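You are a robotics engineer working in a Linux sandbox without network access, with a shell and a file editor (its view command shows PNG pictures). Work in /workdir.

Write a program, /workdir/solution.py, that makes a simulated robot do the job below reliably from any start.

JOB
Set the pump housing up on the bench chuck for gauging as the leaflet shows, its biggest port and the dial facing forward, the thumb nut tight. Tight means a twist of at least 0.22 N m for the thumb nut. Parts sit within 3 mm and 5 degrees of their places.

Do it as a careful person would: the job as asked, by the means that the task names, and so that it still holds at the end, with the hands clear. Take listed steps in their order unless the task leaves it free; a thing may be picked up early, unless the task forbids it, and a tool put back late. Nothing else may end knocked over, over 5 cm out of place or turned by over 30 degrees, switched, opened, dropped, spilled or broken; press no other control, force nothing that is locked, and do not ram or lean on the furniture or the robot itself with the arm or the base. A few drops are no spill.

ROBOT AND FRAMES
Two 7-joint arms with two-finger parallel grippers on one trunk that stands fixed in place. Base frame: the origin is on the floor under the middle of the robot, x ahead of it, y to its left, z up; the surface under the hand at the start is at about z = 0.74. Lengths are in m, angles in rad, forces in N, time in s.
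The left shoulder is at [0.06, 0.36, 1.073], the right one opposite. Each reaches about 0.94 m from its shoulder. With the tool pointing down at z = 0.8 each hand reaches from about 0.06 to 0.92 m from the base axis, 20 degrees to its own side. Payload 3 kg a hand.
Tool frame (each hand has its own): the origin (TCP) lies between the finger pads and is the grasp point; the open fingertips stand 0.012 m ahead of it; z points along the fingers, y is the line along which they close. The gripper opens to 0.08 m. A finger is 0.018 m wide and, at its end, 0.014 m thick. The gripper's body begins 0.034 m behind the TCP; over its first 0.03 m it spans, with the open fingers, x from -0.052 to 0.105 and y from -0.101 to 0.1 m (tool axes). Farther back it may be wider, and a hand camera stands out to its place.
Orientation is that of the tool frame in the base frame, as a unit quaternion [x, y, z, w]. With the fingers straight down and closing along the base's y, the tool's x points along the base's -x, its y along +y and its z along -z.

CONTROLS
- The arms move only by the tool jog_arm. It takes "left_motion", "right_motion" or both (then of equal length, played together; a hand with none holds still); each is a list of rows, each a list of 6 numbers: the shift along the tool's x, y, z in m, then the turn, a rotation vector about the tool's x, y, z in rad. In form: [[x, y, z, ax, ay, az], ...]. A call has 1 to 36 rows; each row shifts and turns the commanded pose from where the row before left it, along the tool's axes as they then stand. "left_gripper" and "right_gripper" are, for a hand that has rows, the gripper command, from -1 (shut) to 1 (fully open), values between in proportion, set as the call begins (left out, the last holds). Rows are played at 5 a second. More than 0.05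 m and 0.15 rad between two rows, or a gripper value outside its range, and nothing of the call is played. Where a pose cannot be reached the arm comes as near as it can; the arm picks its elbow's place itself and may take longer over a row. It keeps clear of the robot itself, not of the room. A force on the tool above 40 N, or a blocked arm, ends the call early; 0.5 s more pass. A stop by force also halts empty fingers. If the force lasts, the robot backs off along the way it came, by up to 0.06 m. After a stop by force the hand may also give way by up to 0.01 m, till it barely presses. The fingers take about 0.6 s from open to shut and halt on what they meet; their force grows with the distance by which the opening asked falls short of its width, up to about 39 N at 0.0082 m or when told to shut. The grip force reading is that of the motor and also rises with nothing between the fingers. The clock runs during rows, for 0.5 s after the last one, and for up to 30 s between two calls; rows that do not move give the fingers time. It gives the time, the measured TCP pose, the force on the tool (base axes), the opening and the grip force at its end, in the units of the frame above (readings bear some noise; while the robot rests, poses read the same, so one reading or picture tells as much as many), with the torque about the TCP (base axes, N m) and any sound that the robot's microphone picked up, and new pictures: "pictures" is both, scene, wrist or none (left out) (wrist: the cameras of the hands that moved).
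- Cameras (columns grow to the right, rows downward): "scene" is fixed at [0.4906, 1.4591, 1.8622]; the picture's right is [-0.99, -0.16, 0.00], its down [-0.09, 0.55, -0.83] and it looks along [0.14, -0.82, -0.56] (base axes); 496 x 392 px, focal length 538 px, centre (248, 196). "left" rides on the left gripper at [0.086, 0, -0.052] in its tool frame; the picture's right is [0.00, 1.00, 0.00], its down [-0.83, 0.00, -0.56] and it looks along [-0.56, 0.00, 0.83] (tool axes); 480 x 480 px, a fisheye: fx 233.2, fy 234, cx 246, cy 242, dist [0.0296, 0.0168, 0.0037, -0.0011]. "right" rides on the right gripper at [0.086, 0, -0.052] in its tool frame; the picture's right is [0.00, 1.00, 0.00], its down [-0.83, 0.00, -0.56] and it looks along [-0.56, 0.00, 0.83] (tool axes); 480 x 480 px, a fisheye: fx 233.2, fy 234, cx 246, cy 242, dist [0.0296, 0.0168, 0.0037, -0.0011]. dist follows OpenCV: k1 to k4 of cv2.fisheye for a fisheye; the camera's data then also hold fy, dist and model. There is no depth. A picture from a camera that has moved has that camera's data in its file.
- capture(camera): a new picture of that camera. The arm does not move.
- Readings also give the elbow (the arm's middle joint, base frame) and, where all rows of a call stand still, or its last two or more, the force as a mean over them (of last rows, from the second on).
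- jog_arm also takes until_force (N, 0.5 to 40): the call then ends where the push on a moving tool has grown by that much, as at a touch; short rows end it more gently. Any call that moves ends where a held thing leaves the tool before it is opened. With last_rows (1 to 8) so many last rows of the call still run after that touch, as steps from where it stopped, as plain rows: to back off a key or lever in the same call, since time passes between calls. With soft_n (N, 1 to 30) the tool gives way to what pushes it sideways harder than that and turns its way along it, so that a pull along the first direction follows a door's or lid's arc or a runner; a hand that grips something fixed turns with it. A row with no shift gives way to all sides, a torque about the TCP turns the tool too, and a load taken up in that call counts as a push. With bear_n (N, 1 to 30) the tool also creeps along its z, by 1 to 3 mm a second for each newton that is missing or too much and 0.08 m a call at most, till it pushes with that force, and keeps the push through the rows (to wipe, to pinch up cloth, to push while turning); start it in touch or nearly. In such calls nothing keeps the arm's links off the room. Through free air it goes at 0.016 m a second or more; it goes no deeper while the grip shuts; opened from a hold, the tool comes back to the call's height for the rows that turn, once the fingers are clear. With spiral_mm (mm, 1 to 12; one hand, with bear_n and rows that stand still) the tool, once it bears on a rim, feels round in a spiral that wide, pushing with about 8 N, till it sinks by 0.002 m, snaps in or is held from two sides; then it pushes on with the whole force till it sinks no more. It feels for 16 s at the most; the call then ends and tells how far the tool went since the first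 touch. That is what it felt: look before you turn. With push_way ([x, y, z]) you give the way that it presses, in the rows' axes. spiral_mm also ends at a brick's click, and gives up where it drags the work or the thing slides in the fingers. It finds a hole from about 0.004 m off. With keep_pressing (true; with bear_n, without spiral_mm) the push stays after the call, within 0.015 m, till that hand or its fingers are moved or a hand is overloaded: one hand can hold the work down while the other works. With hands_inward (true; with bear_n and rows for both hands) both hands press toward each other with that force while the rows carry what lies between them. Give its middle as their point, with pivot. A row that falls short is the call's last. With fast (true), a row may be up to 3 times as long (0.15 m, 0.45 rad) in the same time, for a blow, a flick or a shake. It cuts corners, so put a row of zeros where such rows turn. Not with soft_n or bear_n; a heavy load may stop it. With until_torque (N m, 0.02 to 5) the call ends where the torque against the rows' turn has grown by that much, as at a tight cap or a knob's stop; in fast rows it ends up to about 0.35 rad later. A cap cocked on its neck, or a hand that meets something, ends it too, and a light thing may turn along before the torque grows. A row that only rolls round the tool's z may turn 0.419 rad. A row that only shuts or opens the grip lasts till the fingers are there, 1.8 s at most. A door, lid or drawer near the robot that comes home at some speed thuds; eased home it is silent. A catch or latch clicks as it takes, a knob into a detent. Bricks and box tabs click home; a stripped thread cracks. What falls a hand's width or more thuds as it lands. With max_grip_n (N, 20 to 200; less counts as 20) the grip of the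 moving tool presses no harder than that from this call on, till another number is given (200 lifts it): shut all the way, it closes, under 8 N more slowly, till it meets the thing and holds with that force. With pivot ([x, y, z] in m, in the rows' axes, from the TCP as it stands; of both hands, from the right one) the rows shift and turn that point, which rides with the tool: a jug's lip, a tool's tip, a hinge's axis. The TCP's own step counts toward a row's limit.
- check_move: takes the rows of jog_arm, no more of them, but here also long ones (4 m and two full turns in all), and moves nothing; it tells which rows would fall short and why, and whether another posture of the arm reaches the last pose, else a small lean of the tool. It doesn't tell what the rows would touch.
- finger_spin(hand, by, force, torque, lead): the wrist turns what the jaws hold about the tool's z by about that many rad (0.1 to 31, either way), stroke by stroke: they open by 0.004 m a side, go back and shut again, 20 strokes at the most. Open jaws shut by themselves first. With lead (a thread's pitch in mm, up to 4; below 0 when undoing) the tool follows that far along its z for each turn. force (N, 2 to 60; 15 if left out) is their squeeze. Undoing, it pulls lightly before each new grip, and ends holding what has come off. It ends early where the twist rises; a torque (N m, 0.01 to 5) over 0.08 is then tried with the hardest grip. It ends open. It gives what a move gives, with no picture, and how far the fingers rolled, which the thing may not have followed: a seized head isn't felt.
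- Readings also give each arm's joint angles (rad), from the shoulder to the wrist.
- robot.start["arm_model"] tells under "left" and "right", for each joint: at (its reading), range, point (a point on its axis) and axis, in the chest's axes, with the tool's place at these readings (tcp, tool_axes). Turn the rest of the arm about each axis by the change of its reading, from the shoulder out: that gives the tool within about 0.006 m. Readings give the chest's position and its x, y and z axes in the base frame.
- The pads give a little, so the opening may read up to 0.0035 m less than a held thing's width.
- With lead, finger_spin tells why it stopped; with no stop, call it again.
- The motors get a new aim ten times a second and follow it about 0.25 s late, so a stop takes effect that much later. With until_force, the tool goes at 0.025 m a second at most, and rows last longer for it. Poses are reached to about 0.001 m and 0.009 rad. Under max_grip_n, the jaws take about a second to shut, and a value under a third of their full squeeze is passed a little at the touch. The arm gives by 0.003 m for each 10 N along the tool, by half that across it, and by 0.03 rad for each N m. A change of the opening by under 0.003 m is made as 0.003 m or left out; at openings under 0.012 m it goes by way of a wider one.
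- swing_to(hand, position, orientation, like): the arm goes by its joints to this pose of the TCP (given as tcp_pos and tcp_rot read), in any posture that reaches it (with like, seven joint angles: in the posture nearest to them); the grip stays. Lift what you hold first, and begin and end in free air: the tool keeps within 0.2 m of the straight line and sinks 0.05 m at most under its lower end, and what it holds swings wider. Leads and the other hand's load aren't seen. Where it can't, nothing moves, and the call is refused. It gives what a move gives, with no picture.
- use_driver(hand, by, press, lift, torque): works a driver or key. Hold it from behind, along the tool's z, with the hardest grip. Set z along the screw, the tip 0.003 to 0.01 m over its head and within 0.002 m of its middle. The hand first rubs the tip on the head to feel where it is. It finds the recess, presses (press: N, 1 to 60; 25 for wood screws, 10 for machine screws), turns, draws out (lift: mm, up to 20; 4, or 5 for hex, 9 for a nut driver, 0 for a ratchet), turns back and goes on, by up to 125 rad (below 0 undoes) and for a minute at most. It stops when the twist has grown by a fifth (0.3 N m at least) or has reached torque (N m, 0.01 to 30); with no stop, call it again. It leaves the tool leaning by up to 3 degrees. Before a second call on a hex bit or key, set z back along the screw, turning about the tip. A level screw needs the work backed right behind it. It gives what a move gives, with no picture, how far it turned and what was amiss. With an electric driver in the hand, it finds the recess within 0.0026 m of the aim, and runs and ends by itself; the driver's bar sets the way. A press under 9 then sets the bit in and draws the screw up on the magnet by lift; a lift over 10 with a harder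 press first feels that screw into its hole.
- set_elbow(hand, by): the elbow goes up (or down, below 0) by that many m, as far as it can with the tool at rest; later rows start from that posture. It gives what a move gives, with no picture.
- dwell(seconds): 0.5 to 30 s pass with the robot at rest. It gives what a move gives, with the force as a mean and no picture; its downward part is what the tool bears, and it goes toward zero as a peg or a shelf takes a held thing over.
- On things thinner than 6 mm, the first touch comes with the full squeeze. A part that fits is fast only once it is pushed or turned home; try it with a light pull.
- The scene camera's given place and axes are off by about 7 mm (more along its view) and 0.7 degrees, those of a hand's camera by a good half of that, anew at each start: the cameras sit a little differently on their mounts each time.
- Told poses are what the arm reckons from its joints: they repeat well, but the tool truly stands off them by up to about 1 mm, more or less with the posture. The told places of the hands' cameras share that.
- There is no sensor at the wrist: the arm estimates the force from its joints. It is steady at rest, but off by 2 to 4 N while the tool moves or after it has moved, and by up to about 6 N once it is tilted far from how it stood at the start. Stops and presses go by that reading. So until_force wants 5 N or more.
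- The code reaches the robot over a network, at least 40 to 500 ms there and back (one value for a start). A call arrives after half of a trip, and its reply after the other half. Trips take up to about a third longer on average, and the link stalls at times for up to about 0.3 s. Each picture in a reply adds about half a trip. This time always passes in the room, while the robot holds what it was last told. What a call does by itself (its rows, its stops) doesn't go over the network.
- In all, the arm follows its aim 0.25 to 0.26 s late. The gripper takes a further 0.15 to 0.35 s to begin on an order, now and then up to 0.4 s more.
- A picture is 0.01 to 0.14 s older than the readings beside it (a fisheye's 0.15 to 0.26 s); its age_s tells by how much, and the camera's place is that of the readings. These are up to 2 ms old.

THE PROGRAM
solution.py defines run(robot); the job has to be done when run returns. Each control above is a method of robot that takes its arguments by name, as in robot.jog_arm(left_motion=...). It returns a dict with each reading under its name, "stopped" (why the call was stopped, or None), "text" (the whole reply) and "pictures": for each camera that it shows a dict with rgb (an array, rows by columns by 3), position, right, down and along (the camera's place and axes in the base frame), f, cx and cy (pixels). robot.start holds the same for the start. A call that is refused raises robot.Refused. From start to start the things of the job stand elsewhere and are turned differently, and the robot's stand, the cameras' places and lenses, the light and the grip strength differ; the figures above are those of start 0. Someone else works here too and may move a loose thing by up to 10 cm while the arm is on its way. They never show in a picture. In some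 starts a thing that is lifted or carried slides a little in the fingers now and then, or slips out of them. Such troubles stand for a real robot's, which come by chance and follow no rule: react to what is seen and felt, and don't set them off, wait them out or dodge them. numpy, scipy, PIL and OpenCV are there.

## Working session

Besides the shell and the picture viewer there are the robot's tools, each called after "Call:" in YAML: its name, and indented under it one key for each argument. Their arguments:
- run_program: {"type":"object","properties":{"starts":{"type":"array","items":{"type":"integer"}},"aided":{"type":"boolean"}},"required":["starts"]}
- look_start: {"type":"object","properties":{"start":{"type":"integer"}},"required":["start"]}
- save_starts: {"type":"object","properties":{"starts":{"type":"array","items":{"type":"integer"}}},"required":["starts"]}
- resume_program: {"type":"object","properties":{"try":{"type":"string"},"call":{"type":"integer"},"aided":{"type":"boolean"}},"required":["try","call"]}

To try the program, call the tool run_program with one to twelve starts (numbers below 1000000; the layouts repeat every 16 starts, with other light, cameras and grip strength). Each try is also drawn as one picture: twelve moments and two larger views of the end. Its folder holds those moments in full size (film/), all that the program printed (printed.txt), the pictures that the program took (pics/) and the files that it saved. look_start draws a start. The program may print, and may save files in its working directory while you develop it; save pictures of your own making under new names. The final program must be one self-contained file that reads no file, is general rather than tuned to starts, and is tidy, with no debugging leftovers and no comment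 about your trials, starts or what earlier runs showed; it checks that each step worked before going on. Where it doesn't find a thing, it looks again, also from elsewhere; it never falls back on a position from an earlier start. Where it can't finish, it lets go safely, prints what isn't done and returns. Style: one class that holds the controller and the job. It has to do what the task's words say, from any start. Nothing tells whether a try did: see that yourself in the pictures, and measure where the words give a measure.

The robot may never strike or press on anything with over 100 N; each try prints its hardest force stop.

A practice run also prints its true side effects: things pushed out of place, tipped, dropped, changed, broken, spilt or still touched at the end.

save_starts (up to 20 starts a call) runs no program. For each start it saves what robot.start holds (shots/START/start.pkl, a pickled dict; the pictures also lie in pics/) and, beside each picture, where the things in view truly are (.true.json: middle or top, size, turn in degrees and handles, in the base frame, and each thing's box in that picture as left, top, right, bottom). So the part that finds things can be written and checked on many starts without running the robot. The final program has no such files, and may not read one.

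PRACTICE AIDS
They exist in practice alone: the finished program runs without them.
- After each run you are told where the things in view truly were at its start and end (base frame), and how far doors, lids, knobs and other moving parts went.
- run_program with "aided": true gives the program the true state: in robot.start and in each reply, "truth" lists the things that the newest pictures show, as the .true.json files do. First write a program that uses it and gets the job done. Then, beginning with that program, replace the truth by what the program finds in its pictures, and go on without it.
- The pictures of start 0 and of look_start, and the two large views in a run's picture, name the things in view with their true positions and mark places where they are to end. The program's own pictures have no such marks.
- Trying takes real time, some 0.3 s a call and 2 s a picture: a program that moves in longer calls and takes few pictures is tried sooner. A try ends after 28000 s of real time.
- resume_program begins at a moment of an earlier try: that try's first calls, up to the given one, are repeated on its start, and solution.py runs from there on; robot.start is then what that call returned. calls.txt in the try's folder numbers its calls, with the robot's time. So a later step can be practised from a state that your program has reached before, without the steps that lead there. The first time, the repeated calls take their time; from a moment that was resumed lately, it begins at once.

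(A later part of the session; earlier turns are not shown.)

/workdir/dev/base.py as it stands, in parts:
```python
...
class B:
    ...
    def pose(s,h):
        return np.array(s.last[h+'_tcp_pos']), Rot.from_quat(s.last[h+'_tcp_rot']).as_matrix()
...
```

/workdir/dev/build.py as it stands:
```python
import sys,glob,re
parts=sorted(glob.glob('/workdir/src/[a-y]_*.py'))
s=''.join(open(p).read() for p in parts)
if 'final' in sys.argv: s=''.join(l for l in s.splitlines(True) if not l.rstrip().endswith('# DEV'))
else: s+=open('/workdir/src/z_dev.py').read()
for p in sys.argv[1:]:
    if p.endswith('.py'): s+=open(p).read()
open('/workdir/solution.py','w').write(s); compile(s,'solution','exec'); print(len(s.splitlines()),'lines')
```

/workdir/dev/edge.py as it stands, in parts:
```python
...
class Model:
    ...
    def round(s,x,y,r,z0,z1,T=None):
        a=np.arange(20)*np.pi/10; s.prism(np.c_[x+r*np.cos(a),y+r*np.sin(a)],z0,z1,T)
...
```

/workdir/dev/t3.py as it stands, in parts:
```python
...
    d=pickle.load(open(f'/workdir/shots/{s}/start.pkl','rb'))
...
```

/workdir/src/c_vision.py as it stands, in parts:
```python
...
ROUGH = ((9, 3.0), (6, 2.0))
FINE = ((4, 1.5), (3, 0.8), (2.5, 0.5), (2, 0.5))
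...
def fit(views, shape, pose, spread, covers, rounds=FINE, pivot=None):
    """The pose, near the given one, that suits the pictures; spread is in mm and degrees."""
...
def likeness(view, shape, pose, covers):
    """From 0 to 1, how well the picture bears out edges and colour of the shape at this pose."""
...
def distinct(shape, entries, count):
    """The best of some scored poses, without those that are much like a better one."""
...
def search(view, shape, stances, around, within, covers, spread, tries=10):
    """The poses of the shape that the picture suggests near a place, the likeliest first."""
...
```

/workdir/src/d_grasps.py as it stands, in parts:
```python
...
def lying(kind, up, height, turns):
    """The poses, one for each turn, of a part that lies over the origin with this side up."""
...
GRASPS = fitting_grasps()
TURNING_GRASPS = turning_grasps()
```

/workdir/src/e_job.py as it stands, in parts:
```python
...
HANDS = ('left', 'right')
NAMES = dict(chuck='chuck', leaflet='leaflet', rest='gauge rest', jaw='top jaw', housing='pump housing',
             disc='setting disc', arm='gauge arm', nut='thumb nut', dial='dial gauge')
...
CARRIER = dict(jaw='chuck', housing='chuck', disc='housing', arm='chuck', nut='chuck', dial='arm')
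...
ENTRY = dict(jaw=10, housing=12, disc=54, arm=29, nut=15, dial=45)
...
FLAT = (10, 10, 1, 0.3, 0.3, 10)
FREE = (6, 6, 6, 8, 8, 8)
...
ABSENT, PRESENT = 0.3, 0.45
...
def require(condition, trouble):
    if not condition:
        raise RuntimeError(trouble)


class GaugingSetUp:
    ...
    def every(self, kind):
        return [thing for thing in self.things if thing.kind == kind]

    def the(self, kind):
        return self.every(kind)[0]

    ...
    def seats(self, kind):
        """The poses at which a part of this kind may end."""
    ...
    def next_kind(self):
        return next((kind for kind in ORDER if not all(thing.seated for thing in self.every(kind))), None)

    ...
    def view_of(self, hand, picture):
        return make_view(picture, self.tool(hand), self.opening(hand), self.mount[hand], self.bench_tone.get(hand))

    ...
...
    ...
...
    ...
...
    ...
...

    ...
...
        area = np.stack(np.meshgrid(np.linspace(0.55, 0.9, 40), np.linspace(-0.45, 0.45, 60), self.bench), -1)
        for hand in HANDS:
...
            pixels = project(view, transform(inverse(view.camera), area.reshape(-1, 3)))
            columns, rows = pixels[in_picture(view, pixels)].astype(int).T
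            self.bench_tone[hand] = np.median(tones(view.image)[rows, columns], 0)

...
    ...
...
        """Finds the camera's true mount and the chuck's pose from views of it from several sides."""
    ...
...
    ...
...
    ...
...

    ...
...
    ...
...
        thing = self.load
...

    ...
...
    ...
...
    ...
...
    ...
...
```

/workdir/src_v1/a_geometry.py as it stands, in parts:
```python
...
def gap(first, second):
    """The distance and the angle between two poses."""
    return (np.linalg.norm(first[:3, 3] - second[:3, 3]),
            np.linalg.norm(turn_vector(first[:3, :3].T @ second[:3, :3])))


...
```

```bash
        rotation = turn(Z * -side * heading * DEGREE) @ axes_along(-Z, Y) @ turn(Y * lean * DEGREE)
        camera = rotation @ self.mount[self.hand][:3]
        self.set_opening(80)
        for extra in np.arange(0, 0.2, 0.02):
            tool = frame(target - camera[:, 2] * (distance + extra) - camera[:, 3], rotation)
            tool = shifted(self.drawn_in(self.drawn_in(shifted(tool, X * 0.02))), X * -0.02)
            if (tool[2, 3] > self.bench + OVER_PARTS and self.strain(self.hand, tool) < np.inf
                    and self.leeway(tool) > 0.02):
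                return self.look() if self.travel(tool) else None
        return None

    def weigh(self, thing, pose, spread):
        """Fits a pose to the latest pictures that show it best; scores it by the two likeliest."""
        shape, covers = thing.shape, self.covers(thing)
        views = sorted(self.views[::-1], key=lambda view: -exposure(view, shape, pose, covers))[:3]
        pose = fit(views, shape, pose, spread, covers, ROUGH + FINE)
        scores = [likeness(view, shape, fit([view], shape, pose, KNOWN, covers), covers) for view in views]
        second, best = sorted([0, 0] + scores)[-2:]
        return SimpleNamespace(pose=pose, best=best, score=np.sqrt(best * second))

    def suggest(self, thing, view, around, within):
        """Scored poses of a thing in a picture: standing on the bench or, after a fall, lying
        anyhow on the bench or on the chuck."""
        chuck = self.the('chuck').pose
        decks = [(0, around, within)]
        if thing.fallen and np.linalg.norm((around - chuck[:3, 3])[:2]) < within + 0.1:
            top = CHUCK_TOP + (JAW_TOP + HOUSING_TOP) * self.the('housing').seated
            decks += [(PLATE_TOP, transform(chuck, Y * -0.02), 0.13), (top, chuck[:3, 3], 0.06)]
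        found = []
        for height, centre, reach in decks:
            stances = []
            for up in UPS[thing.kind][:None if thing.fallen else 1]:
                turns = [0] if thing.kind in ROUND and abs(up[2]) == 1 else range(0, 360, 6)
                stances += lying(thing.kind, up, self.bench + height * MM, turns)
            found += search(view, thing.shape, stances, centre, reach, self.covers(thing),
                            FREE if thing.fallen else FLAT)
        return found

    def best_lead(self, thing, suggestions):
        """The suggested pose that the latest pictures together bear out best, or None."""
        leads = [self.weigh(thing, pose, FREE if thing.fallen else FLAT)
                 for _, pose in distinct(thing.shape, suggestions, 5)]
        if thing.kind in GRASPS:
            leads = [lead for lead in leads if self.room(transform(lead.pose, thing.shape.skin), []) > -0.008]
        log('   leads', thing.kind, ' '.join('%.2f/%.2f' % (lead.score, lead.best) for lead in leads))  # DEV
        return max(leads, key=lambda lead: lead.score + 0.5 * lead.best, default=None)

    def accept(self, thing, lead):
        if lead and lead.score > PRESENT:
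            thing.pose, thing.found = lead.pose, True
            log('  found', thing.kind, round(lead.score, 2), show(lead.pose), versus(self, thing.kind, lead.pose))  # DEV
            self.judge(thing)
        return thing.found

    def review(self, view, but=None):
        """Follows the loose things near the hand, and notes those that are no longer there."""
        for thing in self.things[1:]:
            if thing.found and not thing.seated and thing is not but and thing is not self.load:
                covers = self.covers(thing)
                near = np.linalg.norm((thing.pose - view.tool)[:2, 3]) < 0.2 + thing.shape.radius
                if near and exposure(view, thing.shape, thing.pose, covers) > 0.6:
                    pose = fit([view], thing.shape, thing.pose, FLAT if self.stands_flat(thing) else KNOWN,
                               covers, ROUGH + FINE)
                    score = likeness(view, thing.shape, pose, covers)
                    note_fit(view, thing, score)  # DEV
                    if score < 0.7 * ABSENT:
                        self.lose(thing, fallen=False)
                    elif score > PRESENT and gap(pose, thing.pose)[0] > 0.004:
                        thing.pose = pose

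    def locate(self, thing):
        """Looks from place to place till two pictures agree on where a thing is."""
        chuck = self.the('chuck').pose[:3, 3]
        last = None if thing.pose is None else np.array([*thing.pose[:2, 3], self.bench])
        tour = [(chuck + (x, y, 0), heading) for x, y, heading in (
            (-0.12, 0, 0), (-0.04, 0.22, -70), (-0.04, 0.4, 70), (-0.04, -0.22, -70), (-0.04, -0.4, 70),
            (0.1, 0, 160), (-0.1, 0.55, 0), (-0.1, -0.55, 0))]
        if last is not None:
            tour = [(last, 70), (last, -80)] + sorted(tour, key=lambda stop: np.linalg.norm(stop[0] - last))
        for thing.fallen in sorted({thing.fallen, True}) if thing.kind in GRASPS else [False]:
            for place, heading in tour if thing.kind in GRASPS else tour[:2]:
                self.use(self.hand_for(place))
                view = self.look_at(place, 0.3, heading, 20)
                if view is None:
                    continue
                self.review(view)
                lead = self.best_lead(thing, self.suggest(thing, view, place, 0.35))
                if lead and lead.best > ABSENT:
                    centre = transform(lead.pose, thing.shape.centre)
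                    self.use(self.hand_for(centre))
                    for turned in (-90, 30) if thing.fallen or lead.score < PRESENT else ():
                        view = self.look_at(centre, 0.16 + thing.shape.radius, (heading + turned + 130) % 260 - 130, 5)
                        near = self.suggest(thing, view, centre, 0.05) if view else []
                        lead = self.best_lead(thing, near + [(1, lead.pose)]) or lead
                        if lead.best < PRESENT or lead.score > PRESENT + 0.15:
                            break
                if self.accept(thing, lead):
                    return True
        return False

    def locate_missing(self):
        for thing in self.things:
            if not thing.found and (thing.kind in GRASPS or thing.pose is not None) and not self.locate(thing):
                thing.pose = None

    # ------------------------------------------------------------ getting to know the bench

    def learn_bench_tone(self):
        area = np.stack(np.meshgrid(np.linspace(0.55, 0.9, 40), np.linspace(-0.45, 0.45, 60), self.bench), -1)
        for hand in HANDS:
            view = self.view_of(hand, self.robot.start['pictures'][hand])
            pixels = project(view, transform(inverse(view.camera), area.reshape(-1, 3)))
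            columns, rows = pixels[in_picture(view, pixels)].astype(int).T
            self.bench_tone[hand] = np.median(tones(view.image)[rows, columns], 0)

    def find_fixtures(self, views):
        """Finds the chuck and the leaflet roughly; tells whether the chuck is there."""
        for kind, turns, ahead, spread in (('chuck', range(0, 360, 6), 0.75, (10, 10, 8, 1, 1, 10)),
                                           ('leaflet', range(-48, 49, 4), 1.05, FLAT)):
            thing = self.the(kind)
            found = [entry for view in views for entry in search(
                view, thing.shape, lying(kind, Z, self.bench, turns), X * ahead, 0.45, self.covers(thing), spread)]
            score, thing.pose = max(found, key=lambda entry: entry[0], default=(0, None))
            thing.found = score > PRESENT
            log(kind, score, show(thing.pose))  # DEV
        return self.the('chuck').found

    def calibrate(self):
        """Finds the camera's true mount and the chuck's pose from views of it from several sides."""
        chuck = self.the('chuck')
        target = transform(chuck.pose, Z * CHUCK_TOP * MM)
        views = [self.look_at(target, 0.2, heading, lean)
                 for heading, lean in ((-60, 15), (0, -15), (50, 20), (100, -15), (150, 25), (190, 0))]
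        views = [view for view in views if view]
        if len(views) < 3:
            return False
        covers = self.covers(chuck)
        seen = [inverse(view.camera) @ fit([view], chuck.shape, chuck.pose, (10, 10, 10, 1, 1, 1), covers,
                                           ((14, 5),) + ROUGH + FINE) for view in views]

        def arrange(numbers):
            return [view.tool @ MOUNT @ twist(numbers[:6]) for view in views], chuck.pose @ twist(numbers[6:])

        def disagreement(numbers):
            cameras, pose = arrange(numbers)
            errors = [inverse(pose) @ camera @ sighting for camera, sighting in zip(cameras, seen)]
            misses = [np.r_[error[:3, 3], 0.1 * turn_vector(error)] for error in errors]
            return np.concatenate(misses + [0.02 * numbers]) / MM

        rough = least_squares(disagreement, np.zeros(12), loss='soft_l1').x
        numbers = rough + adjust(views, chuck.shape, lambda step: arrange(rough + step),
                                 np.repeat((0.003, 0.01) * 2, 3), covers, FINE)
        pose = arrange(numbers)[1]
        score = np.median([likeness(view, chuck.shape, pose, covers) for view in views])
        log('calibrated', self.hand, len(views), numbers[:6] * 1e3, show(pose), score)  # DEV
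        if score > 0.6:
            self.mount[self.hand] = MOUNT @ twist(numbers[:6])
            chuck.pose = self.datum[self.hand] = pose
            self.bench = pose[2, 3]
        return score > 0.6

    def get_bearings(self):
        """Finds the chuck, calibrates both cameras on it and looks over the bench for the parts."""
        self.learn_bench_tone()
        views = [self.view_of(hand, self.robot.start['pictures'][hand]) for hand in HANDS]
        self.find_fixtures(views)
        overviews = []
        for hand in HANDS[::-1]:
            self.use(hand)
            side = np.sign(self.shoulder[hand][1])
            for x, y in ((0.6, 0.1), (0.68, 0.25), (0.52, 0), (0.66, 0)):
                if self.the('chuck').found and self.calibrate():
                    break
                self.views = []
                self.travel(frame((x, side * y, self.bench + 0.38), axes_along(-Z, Y)))
                self.find_fixtures([self.look()])
            require(hand in self.datum, 'the chuck was not found')
            place = self.the('chuck').pose[:3, 3] + (-0.04, side * 0.24, 0)
            self.look_at(place, 0.3, 70, 20)
            overviews += [(self.views[-1], place), (self.views[1], self.the('chuck').pose[:3, 3])]
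        for thing in self.things[1:]:
            if thing.found:
                thing.pose = self.weigh(thing, thing.pose, FLAT).pose
            else:
                found = [entry for view, place in overviews for entry in self.suggest(thing, view, place, 0.32)]
                self.accept(thing, self.best_lead(thing, found))
        self.locate_missing()
        # The bench reaches at least as far as the things that stand on it.
        sides = ConvexHull([thing.pose[:2, 3] for thing in self.things if thing.found]).equations
        grid = self.the('chuck').pose[:2, 3] + np.mgrid[-0.3:0.11:0.04, -0.48:0.49:0.04].reshape(2, -1).T
        self.spots = grid[(grid @ sides[:, :2].T + sides[:, 2]).max(1) < 0.02]

    # ------------------------------------------------------------ choosing how to hold a part

    def pose_cost(self, hand, thing, grasp, pose, rise, limit=np.inf, slack=0.0):
        """What it costs to have the part in this grasp at a pose and to raise it from there."""
        tool = pose @ grasp.pose
        cost = 1.5 * (1 + tool[2, 2])
        if cost >= limit or tool[2, 2] > -0.15:
            return np.inf
        raised = shifted(tool, Z * rise * MM)
        cost += self.strain(hand, tool) + self.strain(hand, raised)
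        if cost >= limit:
            return np.inf
        obstacles = self.covers(thing)
        backed = tool @ frame(Z * -0.025)
        if any(self.finger_room(at, grasp.opening, obstacles) < 0.0015 - slack for at in (tool, backed)):
            return np.inf
        body = min(self.hand_room(hand, at, obstacles) for at in (tool, backed, raised))
        return np.inf if body < 0.004 - slack else cost + max(0, 0.018 - body) * 60

    def plan(self, things, grasps, goals, rise):
        """The best hand, part and grasp that serve both where the part lies and at a goal, or None."""
        options = []
        for hand in HANDS:
            for thing in things:
                side = np.sign(self.shoulder[hand][1])
                crossing = max(0, side * (self.the('chuck').pose - thing.pose)[1, 3])
                for grasp in grasps:
                    eye = unit(grasp.pose[:3, :3] @ MOUNT[:3, 3])
                    base = grasp.cost + 0.8 * (1 - eye[2]) + 0.2 * (hand != self.hand) + 4 * crossing
                    options.append((base + 1.5 * (1 + (thing.pose @ grasp.pose)[2, 2]), base, hand, thing, grasp))
        best, lowest = None, np.inf
        for least, base, hand, thing, grasp in sorted(options, key=lambda option: option[0]):
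            if least >= lowest:
                break
            if min((goal @ grasp.pose)[2, 2] for goal in goals) > -0.15:
                continue
            first = base + self.pose_cost(hand, thing, grasp, thing.pose, 30, lowest - base)
            for goal in goals if first < lowest else ():
                cost = first + self.pose_cost(hand, thing, grasp, goal, rise, lowest - first)
                if cost < lowest:
                    best, lowest = SimpleNamespace(hand=hand, thing=thing, grasp=grasp, cost=cost, goal=goal), cost
        return best

    def layings(self, thing):
        """Lists of poses in which to lay a part aside, those nearest to upright first."""
        others = [transform(pose, shape.skin)[:, :2] for shape, pose in self.covers(thing)]
        clear = np.array([min(np.linalg.norm(points - spot, axis=1).min() for points in others)
                          for spot in self.spots])
        merit = np.minimum(clear, 0.13) - 0.1 * np.linalg.norm(self.spots - thing.pose[:2, 3], axis=1)
        spots = []
        for index in np.argsort(-merit):
            spot = self.spots[index]
            if clear[index] > thing.shape.radius + 0.01 and all(np.linalg.norm(spot - at) > 0.1 for at in spots):
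                spots.append(spot)
        groups = {}
        for up in UPS[thing.kind]:
            if thing.kind == 'dial' and up[2] == 1:
                places = [rest.pose[:2, 3] for rest in self.every('rest') if rest.found]
            else:
                places = spots[:3]
            as_now = np.dot(unit(up), thing.pose[2, :3]) > 0.9
            groups.setdefault((-round(up[2]), as_now), []).extend(
                shifted(pose, (*place, 0)) for place in places
                for pose in lying(thing.kind, up, self.bench, range(0, 360, 30)))
        return [groups[rank] for rank in sorted(groups) if groups[rank]]

    def choose(self, kind):
        """A plan that takes a part straight to its seat or else lays it down in a better way."""
        things = [thing for thing in self.every(kind) if not thing.seated and thing.found]
        require(things, f'a {NAMES[kind]} was not found')
        plan = self.plan(things, GRASPS[kind], self.seats(kind), ENTRY[kind] + 10)
        if plan:
            return plan, True
        for thing in things:
            for goals in self.layings(thing):
                plan = self.plan([thing], GRASPS[kind] + TURNING_GRASPS[kind], goals, 20)
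                if plan:
                    return plan, False
        raise RuntimeError(f'the fingers cannot get at the {NAMES[kind]}')

    def best_goal(self, goals, rise):
        """The goal that best suits the part as it is now held, or None."""
        grasp = SimpleNamespace(pose=inverse(self.hold.grip), opening=self.hold.opening)
        costs = [self.pose_cost(self.hand, self.load, grasp, goal, rise, slack=0.002)
                 + 0.1 * gap(goal, self.load.pose)[1] for goal in goals]
        return goals[np.argmin(costs)] if min(costs) < np.inf else None

    # ------------------------------------------------------------ handling a part

    def grip(self, plan):
        """Comes down to a part, checking on the way that it is still there, and closes on it."""
        thing, grasp = plan.thing, plan.grasp
        self.use(plan.hand)
        self.set_opening(grasp.opening)
        self.views = self.views[-2:]
        planned = thing.pose
        before = self.drawn_in(planned @ grasp.pose @ frame(Z * -0.045))
        above = self.drawn_in(shifted(before, Z * max(0, self.bench + OVER_PARTS - before[2, 3])))
        for stop in [above, before][int(gap(above, before)[0] < 0.02):]:
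            require(self.travel(stop), f'the hand did not get to the {thing.name}')
            view = self.look()
            covers = self.covers(thing)
            if self.stands_flat(thing):
                thing.pose = fit([view], thing.shape, thing.pose, FLAT, covers, ROUGH + FINE)
            else:
                thing.pose = fit(self.views, thing.shape, thing.pose, FREE, covers, ROUGH + FINE)
            score = likeness(view, thing.shape, fit([view], thing.shape, thing.pose, KNOWN, covers), covers)
            note_fit(view, thing, score)  # DEV
            log(' approach', round(score, 2), show(thing.pose), versus(self, thing.kind, thing.pose))  # DEV
            if score < ABSENT:
                self.lose(thing, fallen=False)
            known = sum(other.found for other in self.things)
            self.review(view, thing)
            require(thing.found and gap(thing.pose, planned)[0] < 0.008
                    and known == sum(other.found for other in self.things), 'something has been moved')
        goal = thing.pose @ grasp.pose
        self.glide(goal @ frame(Z * -0.025), until_force=8) and self.glide(goal, until_force=8)
        if gap(self.tool(), goal)[0] < 0.003:
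            self.set_opening(0)
            log(' gripped', self.opening(), self.state[self.hand + '_grip_force'], off(self.tool(), goal))  # DEV
            if abs(self.opening() - grasp.width) < 4.5:
                grip = inverse(self.tool()) @ thing.pose
                self.load = thing
                self.hold = SimpleNamespace(grip=grip, settled=grip, width=self.opening(), opening=grasp.opening,
                                            likeness=score)
                return
        self.shunned.append((self.hand, goal))
        self.back_off(grasp.opening)
        raise RuntimeError(f'the fingers did not close on the {thing.name}')

    def back_off(self, opening):
        self.load = None
        self.views = []
        self.set_opening(opening)
        self.glide(self.drawn_in(self.tool() @ frame(Z * -0.045)))

    def check_load(self, view):
        """Finds how the part now sits in the fingers; tells whether it could be made out."""
        thing, hold = self.load, self.hold
        covers = self.covers(thing)

        def trial(grip, spread):
            pose = fit([view], thing.shape, view.tool @ grip, spread, covers, ROUGH + FINE, view.tool)
            return likeness(view, thing.shape, pose, covers), inverse(view.tool) @ pose

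        score, grip = trial(hold.settled, GRIPPED)
        for enough, drops, tips in ((np.inf, [0], [0]), (0.85 * hold.likeness, (-4, 4, 10), range(-20, 21, 10)),
                                    (PRESENT, (0, 8, 16), range(-105, 106, 15))):
            if score < enough:
                slides = [frame(view.tool[2, :3] * -drop * MM, turn(Y * tip * DEGREE)) for drop in drops for tip in tips]
                other = max((trial(slide @ hold.settled, SLID) for slide in slides), key=lambda entry: entry[0])
                if other[0] > score + 0.07:
                    log('   slid', round(score, 2), '->', round(other[0], 2), off(other[1], hold.settled))  # DEV
                    score, grip = other
        if score > ABSENT:
            if np.max(np.divide(gap(grip, hold.settled), (0.003, 0.05))) > 1:
                hold.settled = grip
            hold.grip = grip
            thing.pose = view.tool @ grip
        note_fit(view, thing, score)  # DEV
        log('  held', round(score, 2), off(grip, hold.settled), self.opening())  # DEV
        return score > ABSENT

    def lift(self):
        thing = self.load
        rise = 55 if thing.kind in ('dial', 'disc') and self.leeway(self.tool()) < -0.003 else 25
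        require(self.glide(shifted(self.tool(), Z * rise * MM)), f'the {thing.name} did not come free')
        view = self.look()
        self.review(view)
        return self.check_load(view)

    def line_up(self, goals, carrier, rise):
        """Brings the held part just over the best goal, as a picture shows the two; gives that
        goal, or None if the part is not held in a way that suits any."""
        thing = self.load
        planned = carrier and carrier.pose
        goal = self.best_goal(goals, rise + 8)
        if goal is None or not self.travel(shifted(goal, Z * (rise + 8) * MM) @ inverse(self.hold.grip)):
            return None
        for _ in range(5):
            view = self.look()
            if not self.check_load(view) or self.best_goal([goal], rise) is None:
                return None
            aim = goal
            if carrier:
                sighted = fit([view], carrier.shape, planned, KNOWN[:5] + (0.5 if carrier.kind == 'chuck' else 2,),
                              self.covers(carrier))
                score = likeness(view, carrier.shape, sighted, self.covers(carrier))
                log('    base', carrier.kind, round(score, 2), off(sighted, planned))  # DEV
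                if score > ABSENT:
                    aim = frame(transform(sighted @ inverse(planned), goal[:3, 3]), goal[:3, :3])
            hover = shifted(aim, Z * rise * MM)
            distance, angle = gap(thing.pose, hover)
            log('  hover', off(thing.pose, hover))  # DEV
            if distance > 0.012 or angle > 0.1:
                self.travel(hover @ inverse(self.hold.grip))
            elif distance > 0.0006 or angle > 0.01:
                self.glide(hover @ inverse(self.hold.grip))
            if distance < 0.002 and angle < 0.025:
                break
        return aim

    def insert(self, goals, carrier):
        """Lines the held part up with a seat and presses it home; tells whether it went."""
        thing = self.load
        short = NUT_THREAD * (thing.kind == 'nut')
        for attempt in range(4):
            seat = self.line_up(goals, carrier, ENTRY[thing.kind] + 4)
            if seat is None:
                continue
            self.glide(shifted(seat, Z * (short - 3) * MM) @ inverse(self.hold.grip), until_force=8)
            log('  down', off(thing.pose, seat), self.state[self.hand + '_ft_force'])  # DEV
            down = (-self.tool()[2, :3]).tolist()
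            for feeling in ({}, dict(spiral_mm=4 + attempt), {}):
                self.jog([STILL] * 6, bear_n=10, push_way=down, **feeling)
                log('  press', feeling, off(thing.pose, seat), self.state[self.hand + '_ft_force'])  # DEV
                if not feeling and (thing.pose - seat)[2, 3] / MM < short + 3.5:
                    return True
            self.glide(shifted(self.tool(), Z * ((seat - thing.pose)[2, 3] + (ENTRY[thing.kind] + 8) * MM)))
        return False

    def tighten(self):
        """Spins the nut down till the wrist feels the twist that makes it tight."""
        nut = self.load
        self.load = None
        for torque in NUT_TORQUES:
            self.note(self.robot.finger_spin(hand=self.hand, by=31, force=20, torque=torque, lead=1.25))
            log('  spin', self.state['fingers rolled'], self.state[self.hand + '_tcp_pos'], self.state['t'])  # DEV
            if self.state['stopped']:
                break
        self.nut_tight = 'rose to the torque' in (self.state['stopped'] or '')
        nut.pose = self.misfit(nut, self.seats('nut'))[0]

    def release(self, thing):
        """Lets go, backs off and sees where the part has come to rest."""
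        self.back_off(max(self.hold.opening, self.opening()))
        self.look()
        lead = self.weigh(thing, thing.pose, FREE)
        log('  released', round(lead.best, 2), show(lead.pose))  # DEV
        if lead.best > ABSENT + 0.1:
            thing.pose = lead.pose
            self.judge(thing)
        if not thing.seated:
            self.lose(thing, fallen=True)

    def set_aside(self):
        """Puts the held part down in a free place, as nearly upright as the grasp allows."""
        thing = self.load
        for goals in self.layings(thing):
            if thing.kind == 'dial' and goals[0][2, 2] > 0.9:
                if self.best_goal(goals, ENTRY['dial']) is not None and self.insert(goals, self.the('rest')):
                    break
            elif self.line_up(goals, None, 10) is not None:
                break
        self.put_down()
        self.release(thing)

    def put_down(self):
        """Lowers the held part till something bears it."""
        self.glide(shifted(self.tool(), Z * (self.bench - self.tool()[2, 3])), until_force=7)

    def handle(self, kind):
        """One attempt to fit a part of this kind."""
        plan, direct = self.choose(kind)
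        thing = plan.thing
        log('PLAN', kind, plan.hand, direct, round(plan.cost, 2), 'pick', show(thing.pose @ plan.grasp.pose, True), 'place', show(plan.goal @ plan.grasp.pose, True), 't', self.state['t'])  # DEV
        self.grip(plan)
        if not self.on_thread(thing):
            if not (self.lift() and direct and self.insert(self.seats(kind), self.the(CARRIER[kind]))):
                self.set_aside()
                return
        if kind == 'nut':
            self.tighten()
        self.release(thing)

    # ------------------------------------------------------------ the job

    def fit_parts(self):
        """Fits the parts in the leaflet's order, starting a step anew whenever it goes wrong."""
        attempts = dict.fromkeys(ORDER, 0)
        while True:
            kind = self.next_kind()
            try:
                if self.load:
                    self.set_aside()
                self.locate_missing()
                kind = self.next_kind()
                if kind is None:
                    return
                self.handle(kind)
            except (RuntimeError, self.robot.Refused) as trouble:
                print(f'Setback: {trouble}.')
                log('SETBACK', trouble, 't', self.state['t'])  # DEV
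            attempts[kind] += 1
            require(attempts[kind] < 8 + 2 * ORDER.count(kind), f'the {NAMES[kind]} could not be fitted')

    def inspect(self):
        """Looks at the finished set-up from two sides and names what is out of place."""
        self.views = []
        for heading in (-35, 45):
            self.look_at(self.the('housing').pose[:3, 3] + Z * 0.1, 0.22, heading, -15)
        for kind in ORDER[3:]:
            thing = self.the(kind)
            lead = self.weigh(thing, thing.pose, KNOWN[:3] + (1, 1, 3))
            if lead.score > ABSENT:
                thing.pose = lead.pose
                _, offset, angle = self.misfit(thing, self.seats(kind))
                log('inspect', kind, round(lead.score, 2), offset, round(angle, 1))  # DEV
                thing.seated = np.linalg.norm(offset) < 3 and angle < 5

    def stand_clear(self):
        if self.load:
            self.put_down()
            self.back_off(self.hold.opening)
        self.park()

    def work(self):
        for steps in ((self.get_bearings, self.fit_parts, self.inspect), (self.stand_clear,)):
            try:
                for step in steps:
                    step()
            except (RuntimeError, self.robot.Refused) as trouble:
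                print(f'Stopped: {trouble}.')
        undone = [thing.name for thing in self.things if thing.kind in ORDER and not thing.seated]
        print('Not in place: ' + ', '.join(undone) + '.' if undone else 'The set-up is complete.')


def run(robot):
    GaugingSetUp(robot).work()
E
python3 - <<'E'
p='/workdir/src/b_models.py'; s=open(p).read()
s=s.replace("CHUCK_TOP, JAW_SEAT, JAW_TOP = 73.5, 37.0, 16.3","PLATE_TOP, CHUCK_TOP, JAW_SEAT, JAW_TOP = 15.3, 73.5, 37.0, 16.3").replace("prism(plate, 0, 15.3)","prism(plate, 0, PLATE_TOP)").replace("outline(plate, 15.3,","outline(plate, PLATE_TOP,")
open(p,'w').write(s)
p='/workdir/src/d_grasps.py'; s=open(p).read()
s=s.replace("""    if kind == 'dial' and up[2] == 1:
        offset = Z * (REST_TOP + DIAL_OVER_SEAT) * MM
""","""    if up[2] == 1:
        offset = Z * (REST_TOP + DIAL_OVER_SEAT) * MM * (kind == 'dial')
""").replace("the poses, one","The poses, one")
open(p,'w').write(s)
p='/workdir/src/z_dev.py'; s=open(p).read()
s=s.replace("things=[(t.kind, t.pose.copy()) for t in job.things]","things=[(t.kind, t.pose.copy()) for t in job.things if t.found]").replace("job.opening(hand)","job.opening()")
s=s.replace("def show(T, tool=False):\n","def show(T, tool=False):\n    if T is None: return 'None'\n")
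s=s.replace("_FITS.append((getattr(view, 'number', -1), thing.kind, thing.pose.copy(), score))","_FITS.append((getattr(view, 'number', -1), thing.kind, thing.pose.copy(), score))")
open(p,'w').write(s)
E
python3 dev/build.py
cat > dev/t3.py <<'E'
# offline: fixtures from start pictures + planner feasibility on truth
import sys,time,pickle,json,glob
exec(''.join(open(p).read() for p in sorted(glob.glob('/workdir/src/[a-y]_*.py'))))
np.set_printoptions(suppress=True,precision=3,linewidth=200)
OUT=[]
def log(*a): OUT.append(' '.join(str(round(x,2) if isinstance(x,float) else x) for x in a))
def _yaw(T): return np.degrees(np.arctan2(T[1,0],T[0,0]))
def show(T,tool=False):
    if T is None: return 'None'
    if tool: return '(%.2f %.2f cam %.0f z[%.2f %.2f])'%(*T[:2,3],_yaw(T),T[0,2],T[1,2])
    return '(%.0f %.0f %.0f yaw %.0f)'%(*T[:3,3]*1e3,_yaw(T))
def job_for(s):
    d=pickle.load(open(f'/workdir/shots/{s}/start.pkl','rb'))
    return GaugingSetUp(SimpleNamespace(start=d))
def truth_of(s):
    T={}
    for c in ('scene','left','right'):
        for t in json.load(open(f'/workdir/shots/{s}/pics/000_{c}.true.json'))['things']: T[(t['name'],*t['centre'])]=t
    return list(T.values())
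OFF={'jaw':180,'housing':102.2,'disc':0,'arm':180,'dial':90,'nut':0,'rest':90}
def set_truth(job,s):
    job.the('chuck').pose=level(0.76,0.02,0.74)
    for t in truth_of(s):
        k=[k for k,n in NAMES.items() if n==t['name']]
        if not k or k[0] not in OFF: continue
        k=k[0]; th=[x for x in job.every(k) if not x.found]
        if not th: continue
        P=lying(k,Z,0.74,[t['yaw']+OFF[k]])[0]; c=transform(P,SHAPES[k].centre)
        th[0].pose=shifted(P,(t['centre']-c)*(1,1,0)); th[0].found=True
    r=job.the('rest'); d=job.the('dial').pose
    r.pose=frame((*d[:2,3],0.74),d[:3,:3]); r.found=True
    sides = ConvexHull([thing.pose[:2, 3] for thing in job.things if thing.found]).equations
    grid = job.the('chuck').pose[:2, 3] + np.mgrid[-0.3:0.11:0.04, -0.48:0.49:0.04].reshape(2, -1).T
    job.spots = grid[(grid @ sides[:, :2].T + sides[:, 2]).max(1) < 0.02]
if __name__=='__main__':
  for s in range(int(sys.argv[1]),int(sys.argv[2])):
    job=job_for(s); job.learn_bench_tone(); OUT.clear(); t0=time.time()
    job.find_fixtures([job.view_of(h,job.robot.start['pictures'][h]) for h in HANDS])
    line_=' '.join(OUT)
    if len(sys.argv)>3:
        set_truth(job,s)
        for kind in ORDER:
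            try:
                plan,direct=job.choose(kind)
            except RuntimeError as e:
                line_+=f' | {kind} FAIL'; break
            job.hand=plan.hand; th=plan.thing
            line_+=f' | {kind[:3]} {plan.hand[0]} {plan.cost:.1f}'+('' if direct else ' INDIRECT')
            th.pose=plan.goal if direct else job.seats(kind)[0]; th.seated=True
    print(s,line_,'%.0fs'%(time.time()-t0),flush=True)
E
(python3 dev/t3.py 0 16 p > dev/o1.txt 2>&1 & python3 dev/t3.py 16 32 > dev/o2.txt 2>&1; wait); cat dev/o1.txt dev/o2.txt
```

```text
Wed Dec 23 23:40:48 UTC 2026
1557 lines
0 chuck 0.76 (763 19 735 yaw 0) leaflet 0.82 (974 210 740 yaw -12) | jaw l 0.5 | jaw l 1.1 | jaw l 1.8 | hou l 0.5 | dis r 0.6 | arm r 1.2 | nut r 0.4 | dia r 0.8 12s
1 chuck 0.82 (759 19 738 yaw -0) leaflet 0.76 (894 69 740 yaw 0) | jaw l 0.5 | jaw l 1.0 | jaw l 0.7 INDIRECT | hou l 0.5 | dis r 0.6 | arm r 1.3 | nut r 0.9 | dia r 0.8 14s
2 chuck 0.79 (760 15 742 yaw -0) leaflet 0.96 (943 107 740 yaw 13) | jaw l 0.5 | jaw l 0.9 | jaw l 1.5 | hou l 0.5 | dis r 0.6 | arm r 0.7 | nut r 0.4 | dia r 0.6 12s
3 chuck 0.87 (751 10 740 yaw 0) leaflet 0.77 (921 38 740 yaw 8) | jaw l 0.5 | jaw l 0.6 | jaw l 0.9 | hou l 0.5 | dis r 0.6 | arm r 2.1 | nut r 0.9 | dia r 1.0 9s
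4 chuck 0.8 (762 24 741 yaw -0) leaflet 0.79 (962 229 741 yaw -19) | jaw l 0.5 | jaw l 0.7 | jaw l 1.5 | hou l 0.5 | dis r 0.6 | arm r 0.7 | nut r 0.4 | dia r 0.5 7s
5 chuck 0.83 (759 19 742 yaw 0) leaflet 0.75 (978 196 740 yaw 5) | jaw l 0.6 | jaw l 0.8 | jaw l 0.9 | hou l 0.5 | dis r 0.6 | arm r 2.4 | nut r 0.5 | dia r 0.4 8s
6 chuck 0.84 (758 17 737 yaw 0) leaflet 0.76 (860 54 740 yaw 1) | jaw l 0.5 | jaw l 0.9 | jaw l 1.5 | hou l 0.5 | dis r 0.6 | arm r 1.6 | nut r 0.4 | dia r 0.8 8s
7 chuck 0.8 (754 26 742 yaw 0) leaflet 0.75 (905 32 740 yaw 19) | jaw l 0.6 | jaw l 1.1 | jaw l 0.8 INDIRECT | hou l 0.5 | dis r 0.6 | arm r 2.1 | nut r 1.0 | dia r 0.4 9s
8 chuck 0.81 (756 17 739 yaw -0) leaflet 0.82 (988 194 740 yaw -7) | jaw l 0.7 | jaw l 0.9 | jaw l 1.7 | hou l 0.5 | dis l 0.6 | arm r 0.9 | nut r 0.4 | dia r 0.9 9s
9 chuck 0.82 (761 12 738 yaw -0) leaflet 0.74 (975 145 741 yaw -0) | jaw l 0.5 | jaw l 0.7 | jaw l 1.1 | hou l 0.5 | dis r 0.6 | arm r 2.1 | nut r 0.7 | dia r 0.8 8s
10 chuck 0.79 (762 22 737 yaw 0) leaflet 0.8 (974 113 741 yaw 4) | jaw l 0.5 | jaw l 0.7 | jaw l 0.9 | hou l 0.5 | dis r 0.6 | arm r 0.6 | nut r 0.4 | dia r 2.1 8s
11 chuck 0.83 (764 17 738 yaw -0) leaflet 0.82 (962 156 740 yaw 6) | jaw l 0.5 | jaw l 0.6 | jaw l 0.6 INDIRECT | hou l 0.5 | dis r 0.6 | arm r 1.2 | nut r 0.5 | dia r 1.7 8s
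12 chuck 0.79 (764 11 734 yaw -0) leaflet 0.83 (902 214 741 yaw -2) | jaw l 0.8 | jaw l 0.9 | jaw l 1.1 INDIRECT | hou l 0.5 | dis r 0.6 | arm r 0.6 | nut r 0.7 | dia r 0.9 8s
13 chuck 0.79 (760 19 735 yaw -0) leaflet 0.89 (928 230 740 yaw -13) | jaw l 0.6 | jaw l 0.6 | jaw l 1.3 | hou l 0.5 | dis r 0.6 | arm r 2.0 | nut r 0.4 | dia r 0.5 8s
14 chuck 0.8 (758 18 740 yaw -1) leaflet 0.78 (968 158 740 yaw 2) | jaw l 0.6 | jaw l 1.1 | jaw l 2.2 | hou l 0.5 | dis r 0.6 | arm r 0.6 | nut r 0.4 | dia r 0.9 8s
15 chuck 0.79 (758 21 739 yaw 0) leaflet 0.77 (955 91 740 yaw -17) | jaw l 1.1 | jaw l 1.7 | jaw l 0.8 INDIRECT | hou l 0.5 | dis r 0.6 | arm r 2.2 | nut r 0.6 | dia r 0.4 9s
16 chuck 0.77 (764 15 743 yaw -0) leaflet 0.88 (974 207 740 yaw -12) 9s
17 chuck 0.79 (763 18 738 yaw 0) leaflet 0.84 (900 70 740 yaw 0) 8s
18 chuck 0.8 (756 21 736 yaw 0) leaflet 0.8 (929 109 740 yaw 13) 10s
19 chuck 0.85 (756 25 742 yaw 0) leaflet 0.77 (930 54 740 yaw 9) 9s
20 chuck 0.78 (761 22 739 yaw -0) leaflet 0.92 (952 234 740 yaw -20) 8s
21 chuck 0.79 (761 20 732 yaw 0) leaflet 0.87 (980 202 741 yaw 6) 6s
22 chuck 0.82 (764 20 734 yaw -1) leaflet 0.77 (859 51 741 yaw -0) 7s
23 chuck 0.83 (747 19 743 yaw 1) leaflet 0.76 (900 31 740 yaw 20) 6s
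24 chuck 0.76 (757 21 736 yaw -0) leaflet 0.74 (985 196 740 yaw -7) 6s
25 chuck 0.81 (759 17 737 yaw -1) leaflet 0.74 (973 148 740 yaw -0) 6s
26 chuck 0.8 (754 21 743 yaw 0) leaflet 0.74 (1232 -267 741 yaw 0) 7s
27 chuck 0.82 (760 13 745 yaw 0) leaflet 0.76 (966 158 740 yaw 6) 6s
28 chuck 0.85 (761 18 733 yaw -0) leaflet 0.8 (899 211 740 yaw -2) 7s
29 chuck 0.81 (763 21 735 yaw -0) leaflet 0.8 (930 225 740 yaw -12) 6s
30 chuck 0.77 (763 26 737 yaw 0) leaflet 0.76 (967 167 740 yaw 3) 7s
31 chuck 0.77 (759 16 736 yaw -1) leaflet 0.63 (951 86 740 yaw -16) 7s
```

```bash
cd /workdir; cat > dev/t4.py <<'E'
from t3 import *
for s in map(int,sys.argv[1:]):
    job=job_for(s); job.learn_bench_tone(); job.find_fixtures([job.view_of(h,job.robot.start['pictures'][h]) for h in HANDS]); set_truth(job,s)
    print(s,'housing',show(job.the('housing').pose))
    for j in job.every('jaw'):
        r=[job.plan([j],GRASPS['jaw'],[seat],20) for seat in job.seats('jaw')]
        print('  ',show(j.pose),[(p.hand[0],round(p.cost,1)) if p else None for p in r])
    for k in range(5):
        plan,direct=job.choose('jaw'); th=plan.thing; job.hand=plan.hand
        print('    ',direct,round(plan.cost,1),show(th.pose@plan.grasp.pose,1),show(plan.goal@plan.grasp.pose,1),plan.grasp.width)
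        th.pose=plan.goal; th.seated=direct
        if job.next_kind()!='jaw': break
E
cd dev; python3 t4.py 1 7 11 12 15
```

```text
1 housing (631 364 740 yaw 38)
   (626 89 740 yaw 60) [None, None, None]
   (794 222 740 yaw 85) [('l', np.float64(0.6)), ('l', np.float64(0.5)), ('l', np.float64(1.1))]
   (694 168 740 yaw 129) [('l', np.float64(1.0)), ('l', np.float64(0.7)), ('l', np.float64(1.1))]
     True 0.5 (0.79 0.23 cam -95 z[-0.02 -0.17]) (0.78 0.05 cam 60 z[0.09 0.15]) 20.6
     True 1.0 (0.69 0.17 cam 129 z[0.11 -0.13]) (0.78 -0.01 cam 120 z[0.09 -0.15]) 20.6
     False 0.7 (0.63 0.09 cam 150 z[-0.15 0.09]) (0.75 0.22 cam 90 z[0.00 0.17]) 49.8
     True 1.6 (0.73 0.22 cam 180 z[0.17 0.00]) (0.72 0.02 cam 180 z[0.17 -0.00]) 20.6
7 housing (741 357 740 yaw 13)
   (629 78 740 yaw 69) [None, None, None]
   (711 149 740 yaw 101) [('l', np.float64(0.9)), ('l', np.float64(0.6)), ('l', np.float64(1.7))]
   (666 232 740 yaw 115) [None, ('l', np.float64(1.8)), ('l', np.float64(1.6))]
     True 0.6 (0.71 0.15 cam 101 z[0.00 0.00]) (0.78 0.05 cam -120 z[0.00 0.00]) 20.6
     True 1.1 (0.67 0.22 cam 115 z[-0.14 0.31]) (0.71 0.02 cam -0 z[0.34 -0.00]) 20.6
     False 0.8 (0.63 0.08 cam 159 z[0.00 0.00]) (0.66 0.23 cam -150 z[0.00 0.00]) 49.8
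     False 0.7 (0.66 0.22 cam 120 z[-0.17 0.30]) (0.66 0.22 cam 60 z[0.17 0.30]) 20.6
     False 0.4 (0.66 0.22 cam -120 z[0.00 0.00]) (0.66 0.22 cam -150 z[0.00 0.00]) 20.6
11 housing (764 403 740 yaw 1)
   (599 196 740 yaw 69) [('l', np.float64(0.7)), ('l', np.float64(0.5)), ('l', np.float64(0.9))]
   (692 132 740 yaw 65) [('l', np.float64(1.0)), ('l', np.float64(0.9)), None]
   (765 183 740 yaw 80) [('l', np.float64(0.6)), ('l', np.float64(0.5)), ('l', np.float64(1.1))]
     True 0.5 (0.60 0.20 cam -111 z[-0.06 -0.16]) (0.78 0.05 cam 60 z[0.09 0.15]) 20.6
     True 0.6 (0.77 0.19 cam 80 z[-0.03 -0.17]) (0.78 -0.01 cam 120 z[0.09 -0.15]) 20.6
     False 0.6 (0.70 0.14 cam -115 z[-0.14 -0.31]) (0.63 0.22 cam 180 z[-0.34 0.00]) 20.6
     True 1.8 (0.62 0.22 cam 0 z[0.34 0.00]) (0.73 0.02 cam -0 z[0.34 -0.00]) 20.6
12 housing (748 391 740 yaw 59)
   (582 192 740 yaw 104) [('l', np.float64(1.4)), ('l', np.float64(1.0)), ('l', np.float64(1.0))]
   (552 95 740 yaw 73) [('l', np.float64(1.3)), ('l', np.float64(0.8)), ('l', np.float64(0.9))]
   (854 218 740 yaw 79) [None, None, None]
     True 0.8 (0.55 0.10 cam -107 z[-0.05 -0.17]) (0.78 0.05 cam 60 z[0.09 0.15]) 20.6
     True 0.9 (0.58 0.19 cam 104 z[-0.08 0.33]) (0.73 0.02 cam -0 z[0.34 -0.00]) 20.6
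     False 1.1 (0.85 0.23 cam 169 z[0.17 -0.03]) (0.77 0.22 cam -120 z[0.09 0.15]) 49.8
     True 1.0 (0.77 0.22 cam 150 z[0.15 -0.09]) (0.78 -0.01 cam 120 z[0.09 -0.15]) 20.6
15 housing (680 389 740 yaw 18)
   (618 246 740 yaw 127) [None, ('l', np.float64(1.8)), ('l', np.float64(1.1))]
   (634 97 740 yaw 66) [None, None, None]
   (702 270 740 yaw 86) [None, ('l', np.float64(1.7)), ('l', np.float64(1.9))]
     True 1.1 (0.62 0.24 cam 127 z[-0.21 0.27]) (0.71 0.02 cam -0 z[0.34 -0.00]) 20.6
     True 1.7 (0.70 0.26 cam -94 z[0.00 0.00]) (0.78 0.06 cam 60 z[0.00 0.00]) 20.6
     False 0.8 (0.64 0.10 cam 156 z[0.00 0.00]) (0.82 0.27 cam 180 z[0.00 0.00]) 49.8
     True 0.6 (0.82 0.27 cam 90 z[-0.00 -0.17]) (0.78 -0.01 cam 120 z[0.09 -0.15]) 20.6
```

```bash
cd /workdir; cat > dev/ed.py <<'E'
def edit(name, *pairs):
    p=f'/workdir/src/{name}.py'; s=open(p).read()
    for old,new in zip(pairs[::2],pairs[1::2]):
        if isinstance(old,tuple):
            assert s.count(old[0])==1,(old[0],s.count(old[0])); i=s.index(old[0]); j=s.index(old[1],i); s=s[:i]+new+s[j:]
        else:
            assert s.count(old)==1,(old,s.count(old)); s=s.replace(old,new)
    open(p,'w').write(s)
E
cd dev; python3 - <<'E'
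from ed import edit
edit('e_job',
("    def choose(self, kind):","    def best_goal("),'''    def scheme(self, things, detours):
        """The first step of a way to seat one of the parts after laying it down so many times."""
        kind = things[0].kind
        if detours == 0:
            return self.plan(things, GRASPS[kind], self.seats(kind), ENTRY[kind] + 10)
        for thing in things:
            start = thing.pose
            for goals in self.layings(thing):
                for _ in range(5):
                    plan = goals and self.plan([thing], GRASPS[kind] + TURNING_GRASPS[kind], goals, 20)
                    if not plan:
                        break
                    thing.pose = plan.goal
                    onward = self.scheme([thing], detours - 1)
                    thing.pose = start
                    if onward:
                        return plan
                    goals = [goal for goal in goals if gap(goal, plan.goal)[1] > 0.1]
        return None

    def choose(self, kind):
        """A plan for a part of this kind, and whether it leads straight to the seat."""
        things = [thing for thing in self.every(kind) if not thing.seated and thing.found]
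        require(things, f'a {NAMES[kind]} was not found')
        for detours in range(3):
            plan = self.scheme(things, detours)
            if plan:
                return plan, detours == 0
        raise RuntimeError(f'the fingers cannot get at the {NAMES[kind]}')

''',
'''    def set_aside(self):
        """Puts the held part down in a free place, as nearly upright as the grasp allows."""
        thing = self.load
        for goals in self.layings(thing):
''','''    def set_aside(self, *planned):
        """Puts the held part down in a free place: as planned, or as upright as the grasp allows."""
        thing = self.load
        for goals in [[goal] for goal in planned] + self.layings(thing):
''',
'''            if not (self.lift() and direct and self.insert(self.seats(kind), self.the(CARRIER[kind]))):
                self.set_aside()
                return
''','''            self.lift()
            if not direct:
                return self.set_aside(plan.goal)
            if not self.insert(self.seats(kind), self.the(CARRIER[kind])):
                return self.set_aside()
''',
'''            self.tighten()
        self.release(thing)
''','''            self.tighten()
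        return self.release(thing)
''',
"        return self.check_load(view)\n","        self.check_load(view)\n",
("    def find_fixtures(self, views):","    def calibrate("),'''    def find_fixtures(self, views):
        """Finds the chuck and the leaflet roughly, before the cameras are calibrated."""
        for kind, turns, ahead, spread in (('chuck', range(0, 360, 6), 0.75, (10, 10, 8, 1, 1, 10)),
                                           ('leaflet', range(-48, 49, 4), 1.05, FLAT)):
            thing = self.the(kind)
            shape, covers = thing.shape, self.covers(thing)
            found = [entry for view in views for entry in
                     search(view, shape, lying(kind, Z, self.bench, turns), X * ahead, 0.45, covers, spread)]
            agreed = [(np.mean([likeness(view, shape, fit([view], shape, pose, FREE, covers, ROUGH + FINE), covers)
                                for view in views] + [score]), pose) for score, pose in distinct(shape, found, 5)]
            score, thing.pose = max(agreed, key=lambda entry: entry[0], default=(0, None))
            thing.found = score > PRESENT
            log(kind, score, show(thing.pose))  # DEV

''',
'''            if thing.found:
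                thing.pose = self.weigh(thing, thing.pose, FLAT).pose
            else:
                found = [entry for view, place in overviews for entry in self.suggest(thing, view, place, 0.32)]
                self.accept(thing, self.best_lead(thing, found))
''','''            found = [(1, thing.pose)] if thing.found else [
                entry for view, place in overviews for entry in self.suggest(thing, view, place, 0.32)]
            thing.found = False
            self.accept(thing, self.best_lead(thing, found))
''')
E
(python3 t3.py 0 16 p > o1.txt 2>&1 & python3 t3.py 16 32 > o2.txt 2>&1; wait); cut -c1-75 o1.txt | paste - <(cut -c1-75 o2.txt); python3 t4.py 7 | tail -5; python3 build.py
```

```text
0 chuck 0.74 (763 19 735 yaw 0) leaflet 0.9 (974 210 740 yaw -12) | jaw l 0	16 chuck 0.75 (764 15 743 yaw -0) leaflet 0.9 (974 207 740 yaw -12) 6s
1 chuck 0.81 (759 19 738 yaw -0) leaflet 0.84 (894 69 740 yaw 0) | jaw l 0.	17 chuck 0.79 (763 18 738 yaw 0) leaflet 0.85 (900 70 740 yaw 0) 6s
2 chuck 0.77 (760 15 742 yaw -0) leaflet 0.88 (943 107 740 yaw 13) | jaw l 	18 chuck 0.8 (756 21 736 yaw 0) leaflet 0.84 (929 109 740 yaw 13) 8s
3 chuck 0.82 (751 10 740 yaw 0) leaflet 0.84 (921 38 740 yaw 8) | jaw l 0.5	19 chuck 0.82 (756 25 742 yaw 0) leaflet 0.84 (930 54 740 yaw 9) 7s
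4 chuck 0.8 (762 24 741 yaw -0) leaflet 0.78 (962 229 741 yaw -19) | jaw l 	20 chuck 0.76 (761 22 739 yaw -0) leaflet 0.89 (952 234 740 yaw -20) 7s
5 chuck 0.8 (759 19 742 yaw 0) leaflet 0.78 (978 196 740 yaw 5) | jaw l 0.6	21 chuck 0.78 (761 20 732 yaw 0) leaflet 0.87 (980 202 741 yaw 6) 7s
6 chuck 0.82 (758 17 737 yaw 0) leaflet 0.85 (860 54 740 yaw 1) | jaw l 0.5	22 chuck 0.81 (764 20 734 yaw -1) leaflet 0.81 (859 51 741 yaw -0) 6s
7 chuck 0.8 (754 26 742 yaw 0) leaflet 0.79 (905 32 740 yaw 19) | jaw l 0.6	23 chuck 0.83 (747 19 743 yaw 1) leaflet 0.81 (900 31 740 yaw 20) 6s
8 chuck 0.81 (756 17 739 yaw -0) leaflet 0.87 (988 194 740 yaw -7) | jaw l 	24 chuck 0.75 (757 21 736 yaw -0) leaflet 0.8 (985 196 740 yaw -7) 7s
9 chuck 0.81 (761 12 738 yaw -0) leaflet 0.81 (975 145 741 yaw -0) | jaw l 	25 chuck 0.79 (759 17 737 yaw -1) leaflet 0.77 (973 148 740 yaw -0) 7s
10 chuck 0.78 (762 22 737 yaw 0) leaflet 0.84 (974 113 741 yaw 4) | jaw l 0	26 chuck 0.79 (754 21 743 yaw 0) leaflet 0.75 (974 109 740 yaw 5) 9s
11 chuck 0.81 (764 17 738 yaw -0) leaflet 0.85 (962 156 740 yaw 6) | jaw l 	27 chuck 0.8 (760 13 745 yaw 0) leaflet 0.82 (966 158 740 yaw 6) 7s
12 chuck 0.77 (764 11 734 yaw -0) leaflet 0.85 (902 214 741 yaw -2) | jaw l	28 chuck 0.81 (761 18 733 yaw -0) leaflet 0.84 (899 211 740 yaw -2) 7s
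13 chuck 0.79 (760 19 735 yaw -0) leaflet 0.89 (928 230 740 yaw -13) | jaw 	29 chuck 0.8 (763 21 735 yaw -0) leaflet 0.83 (930 225 740 yaw -12) 8s
14 chuck 0.79 (758 18 740 yaw -1) leaflet 0.75 (968 158 740 yaw 2) | jaw l 	30 chuck 0.77 (763 26 737 yaw 0) leaflet 0.78 (967 167 740 yaw 3) 9s
15 chuck 0.77 (758 21 739 yaw 0) leaflet 0.82 (955 91 740 yaw -17) | jaw l 	31 chuck 0.76 (759 16 736 yaw -1) leaflet 0.65 (951 86 740 yaw -16) 10s
   (666 232 740 yaw 115) [None, ('l', np.float64(1.8)), ('l', np.float64(1.6))]
     True 0.6 (0.71 0.15 cam 101 z[0.00 0.00]) (0.78 0.05 cam -120 z[0.00 0.00]) 20.6
     True 1.1 (0.67 0.22 cam 115 z[-0.14 0.31]) (0.71 0.02 cam -0 z[0.34 -0.00]) 20.6
     False 0.8 (0.63 0.08 cam 159 z[0.00 0.00]) (0.63 0.06 cam 120 z[0.00 0.00]) 49.8
     True 2.5 (0.62 0.06 cam 30 z[-0.15 -0.09]) (0.78 -0.02 cam 120 z[0.09 -0.15]) 20.6
1576 lines
```

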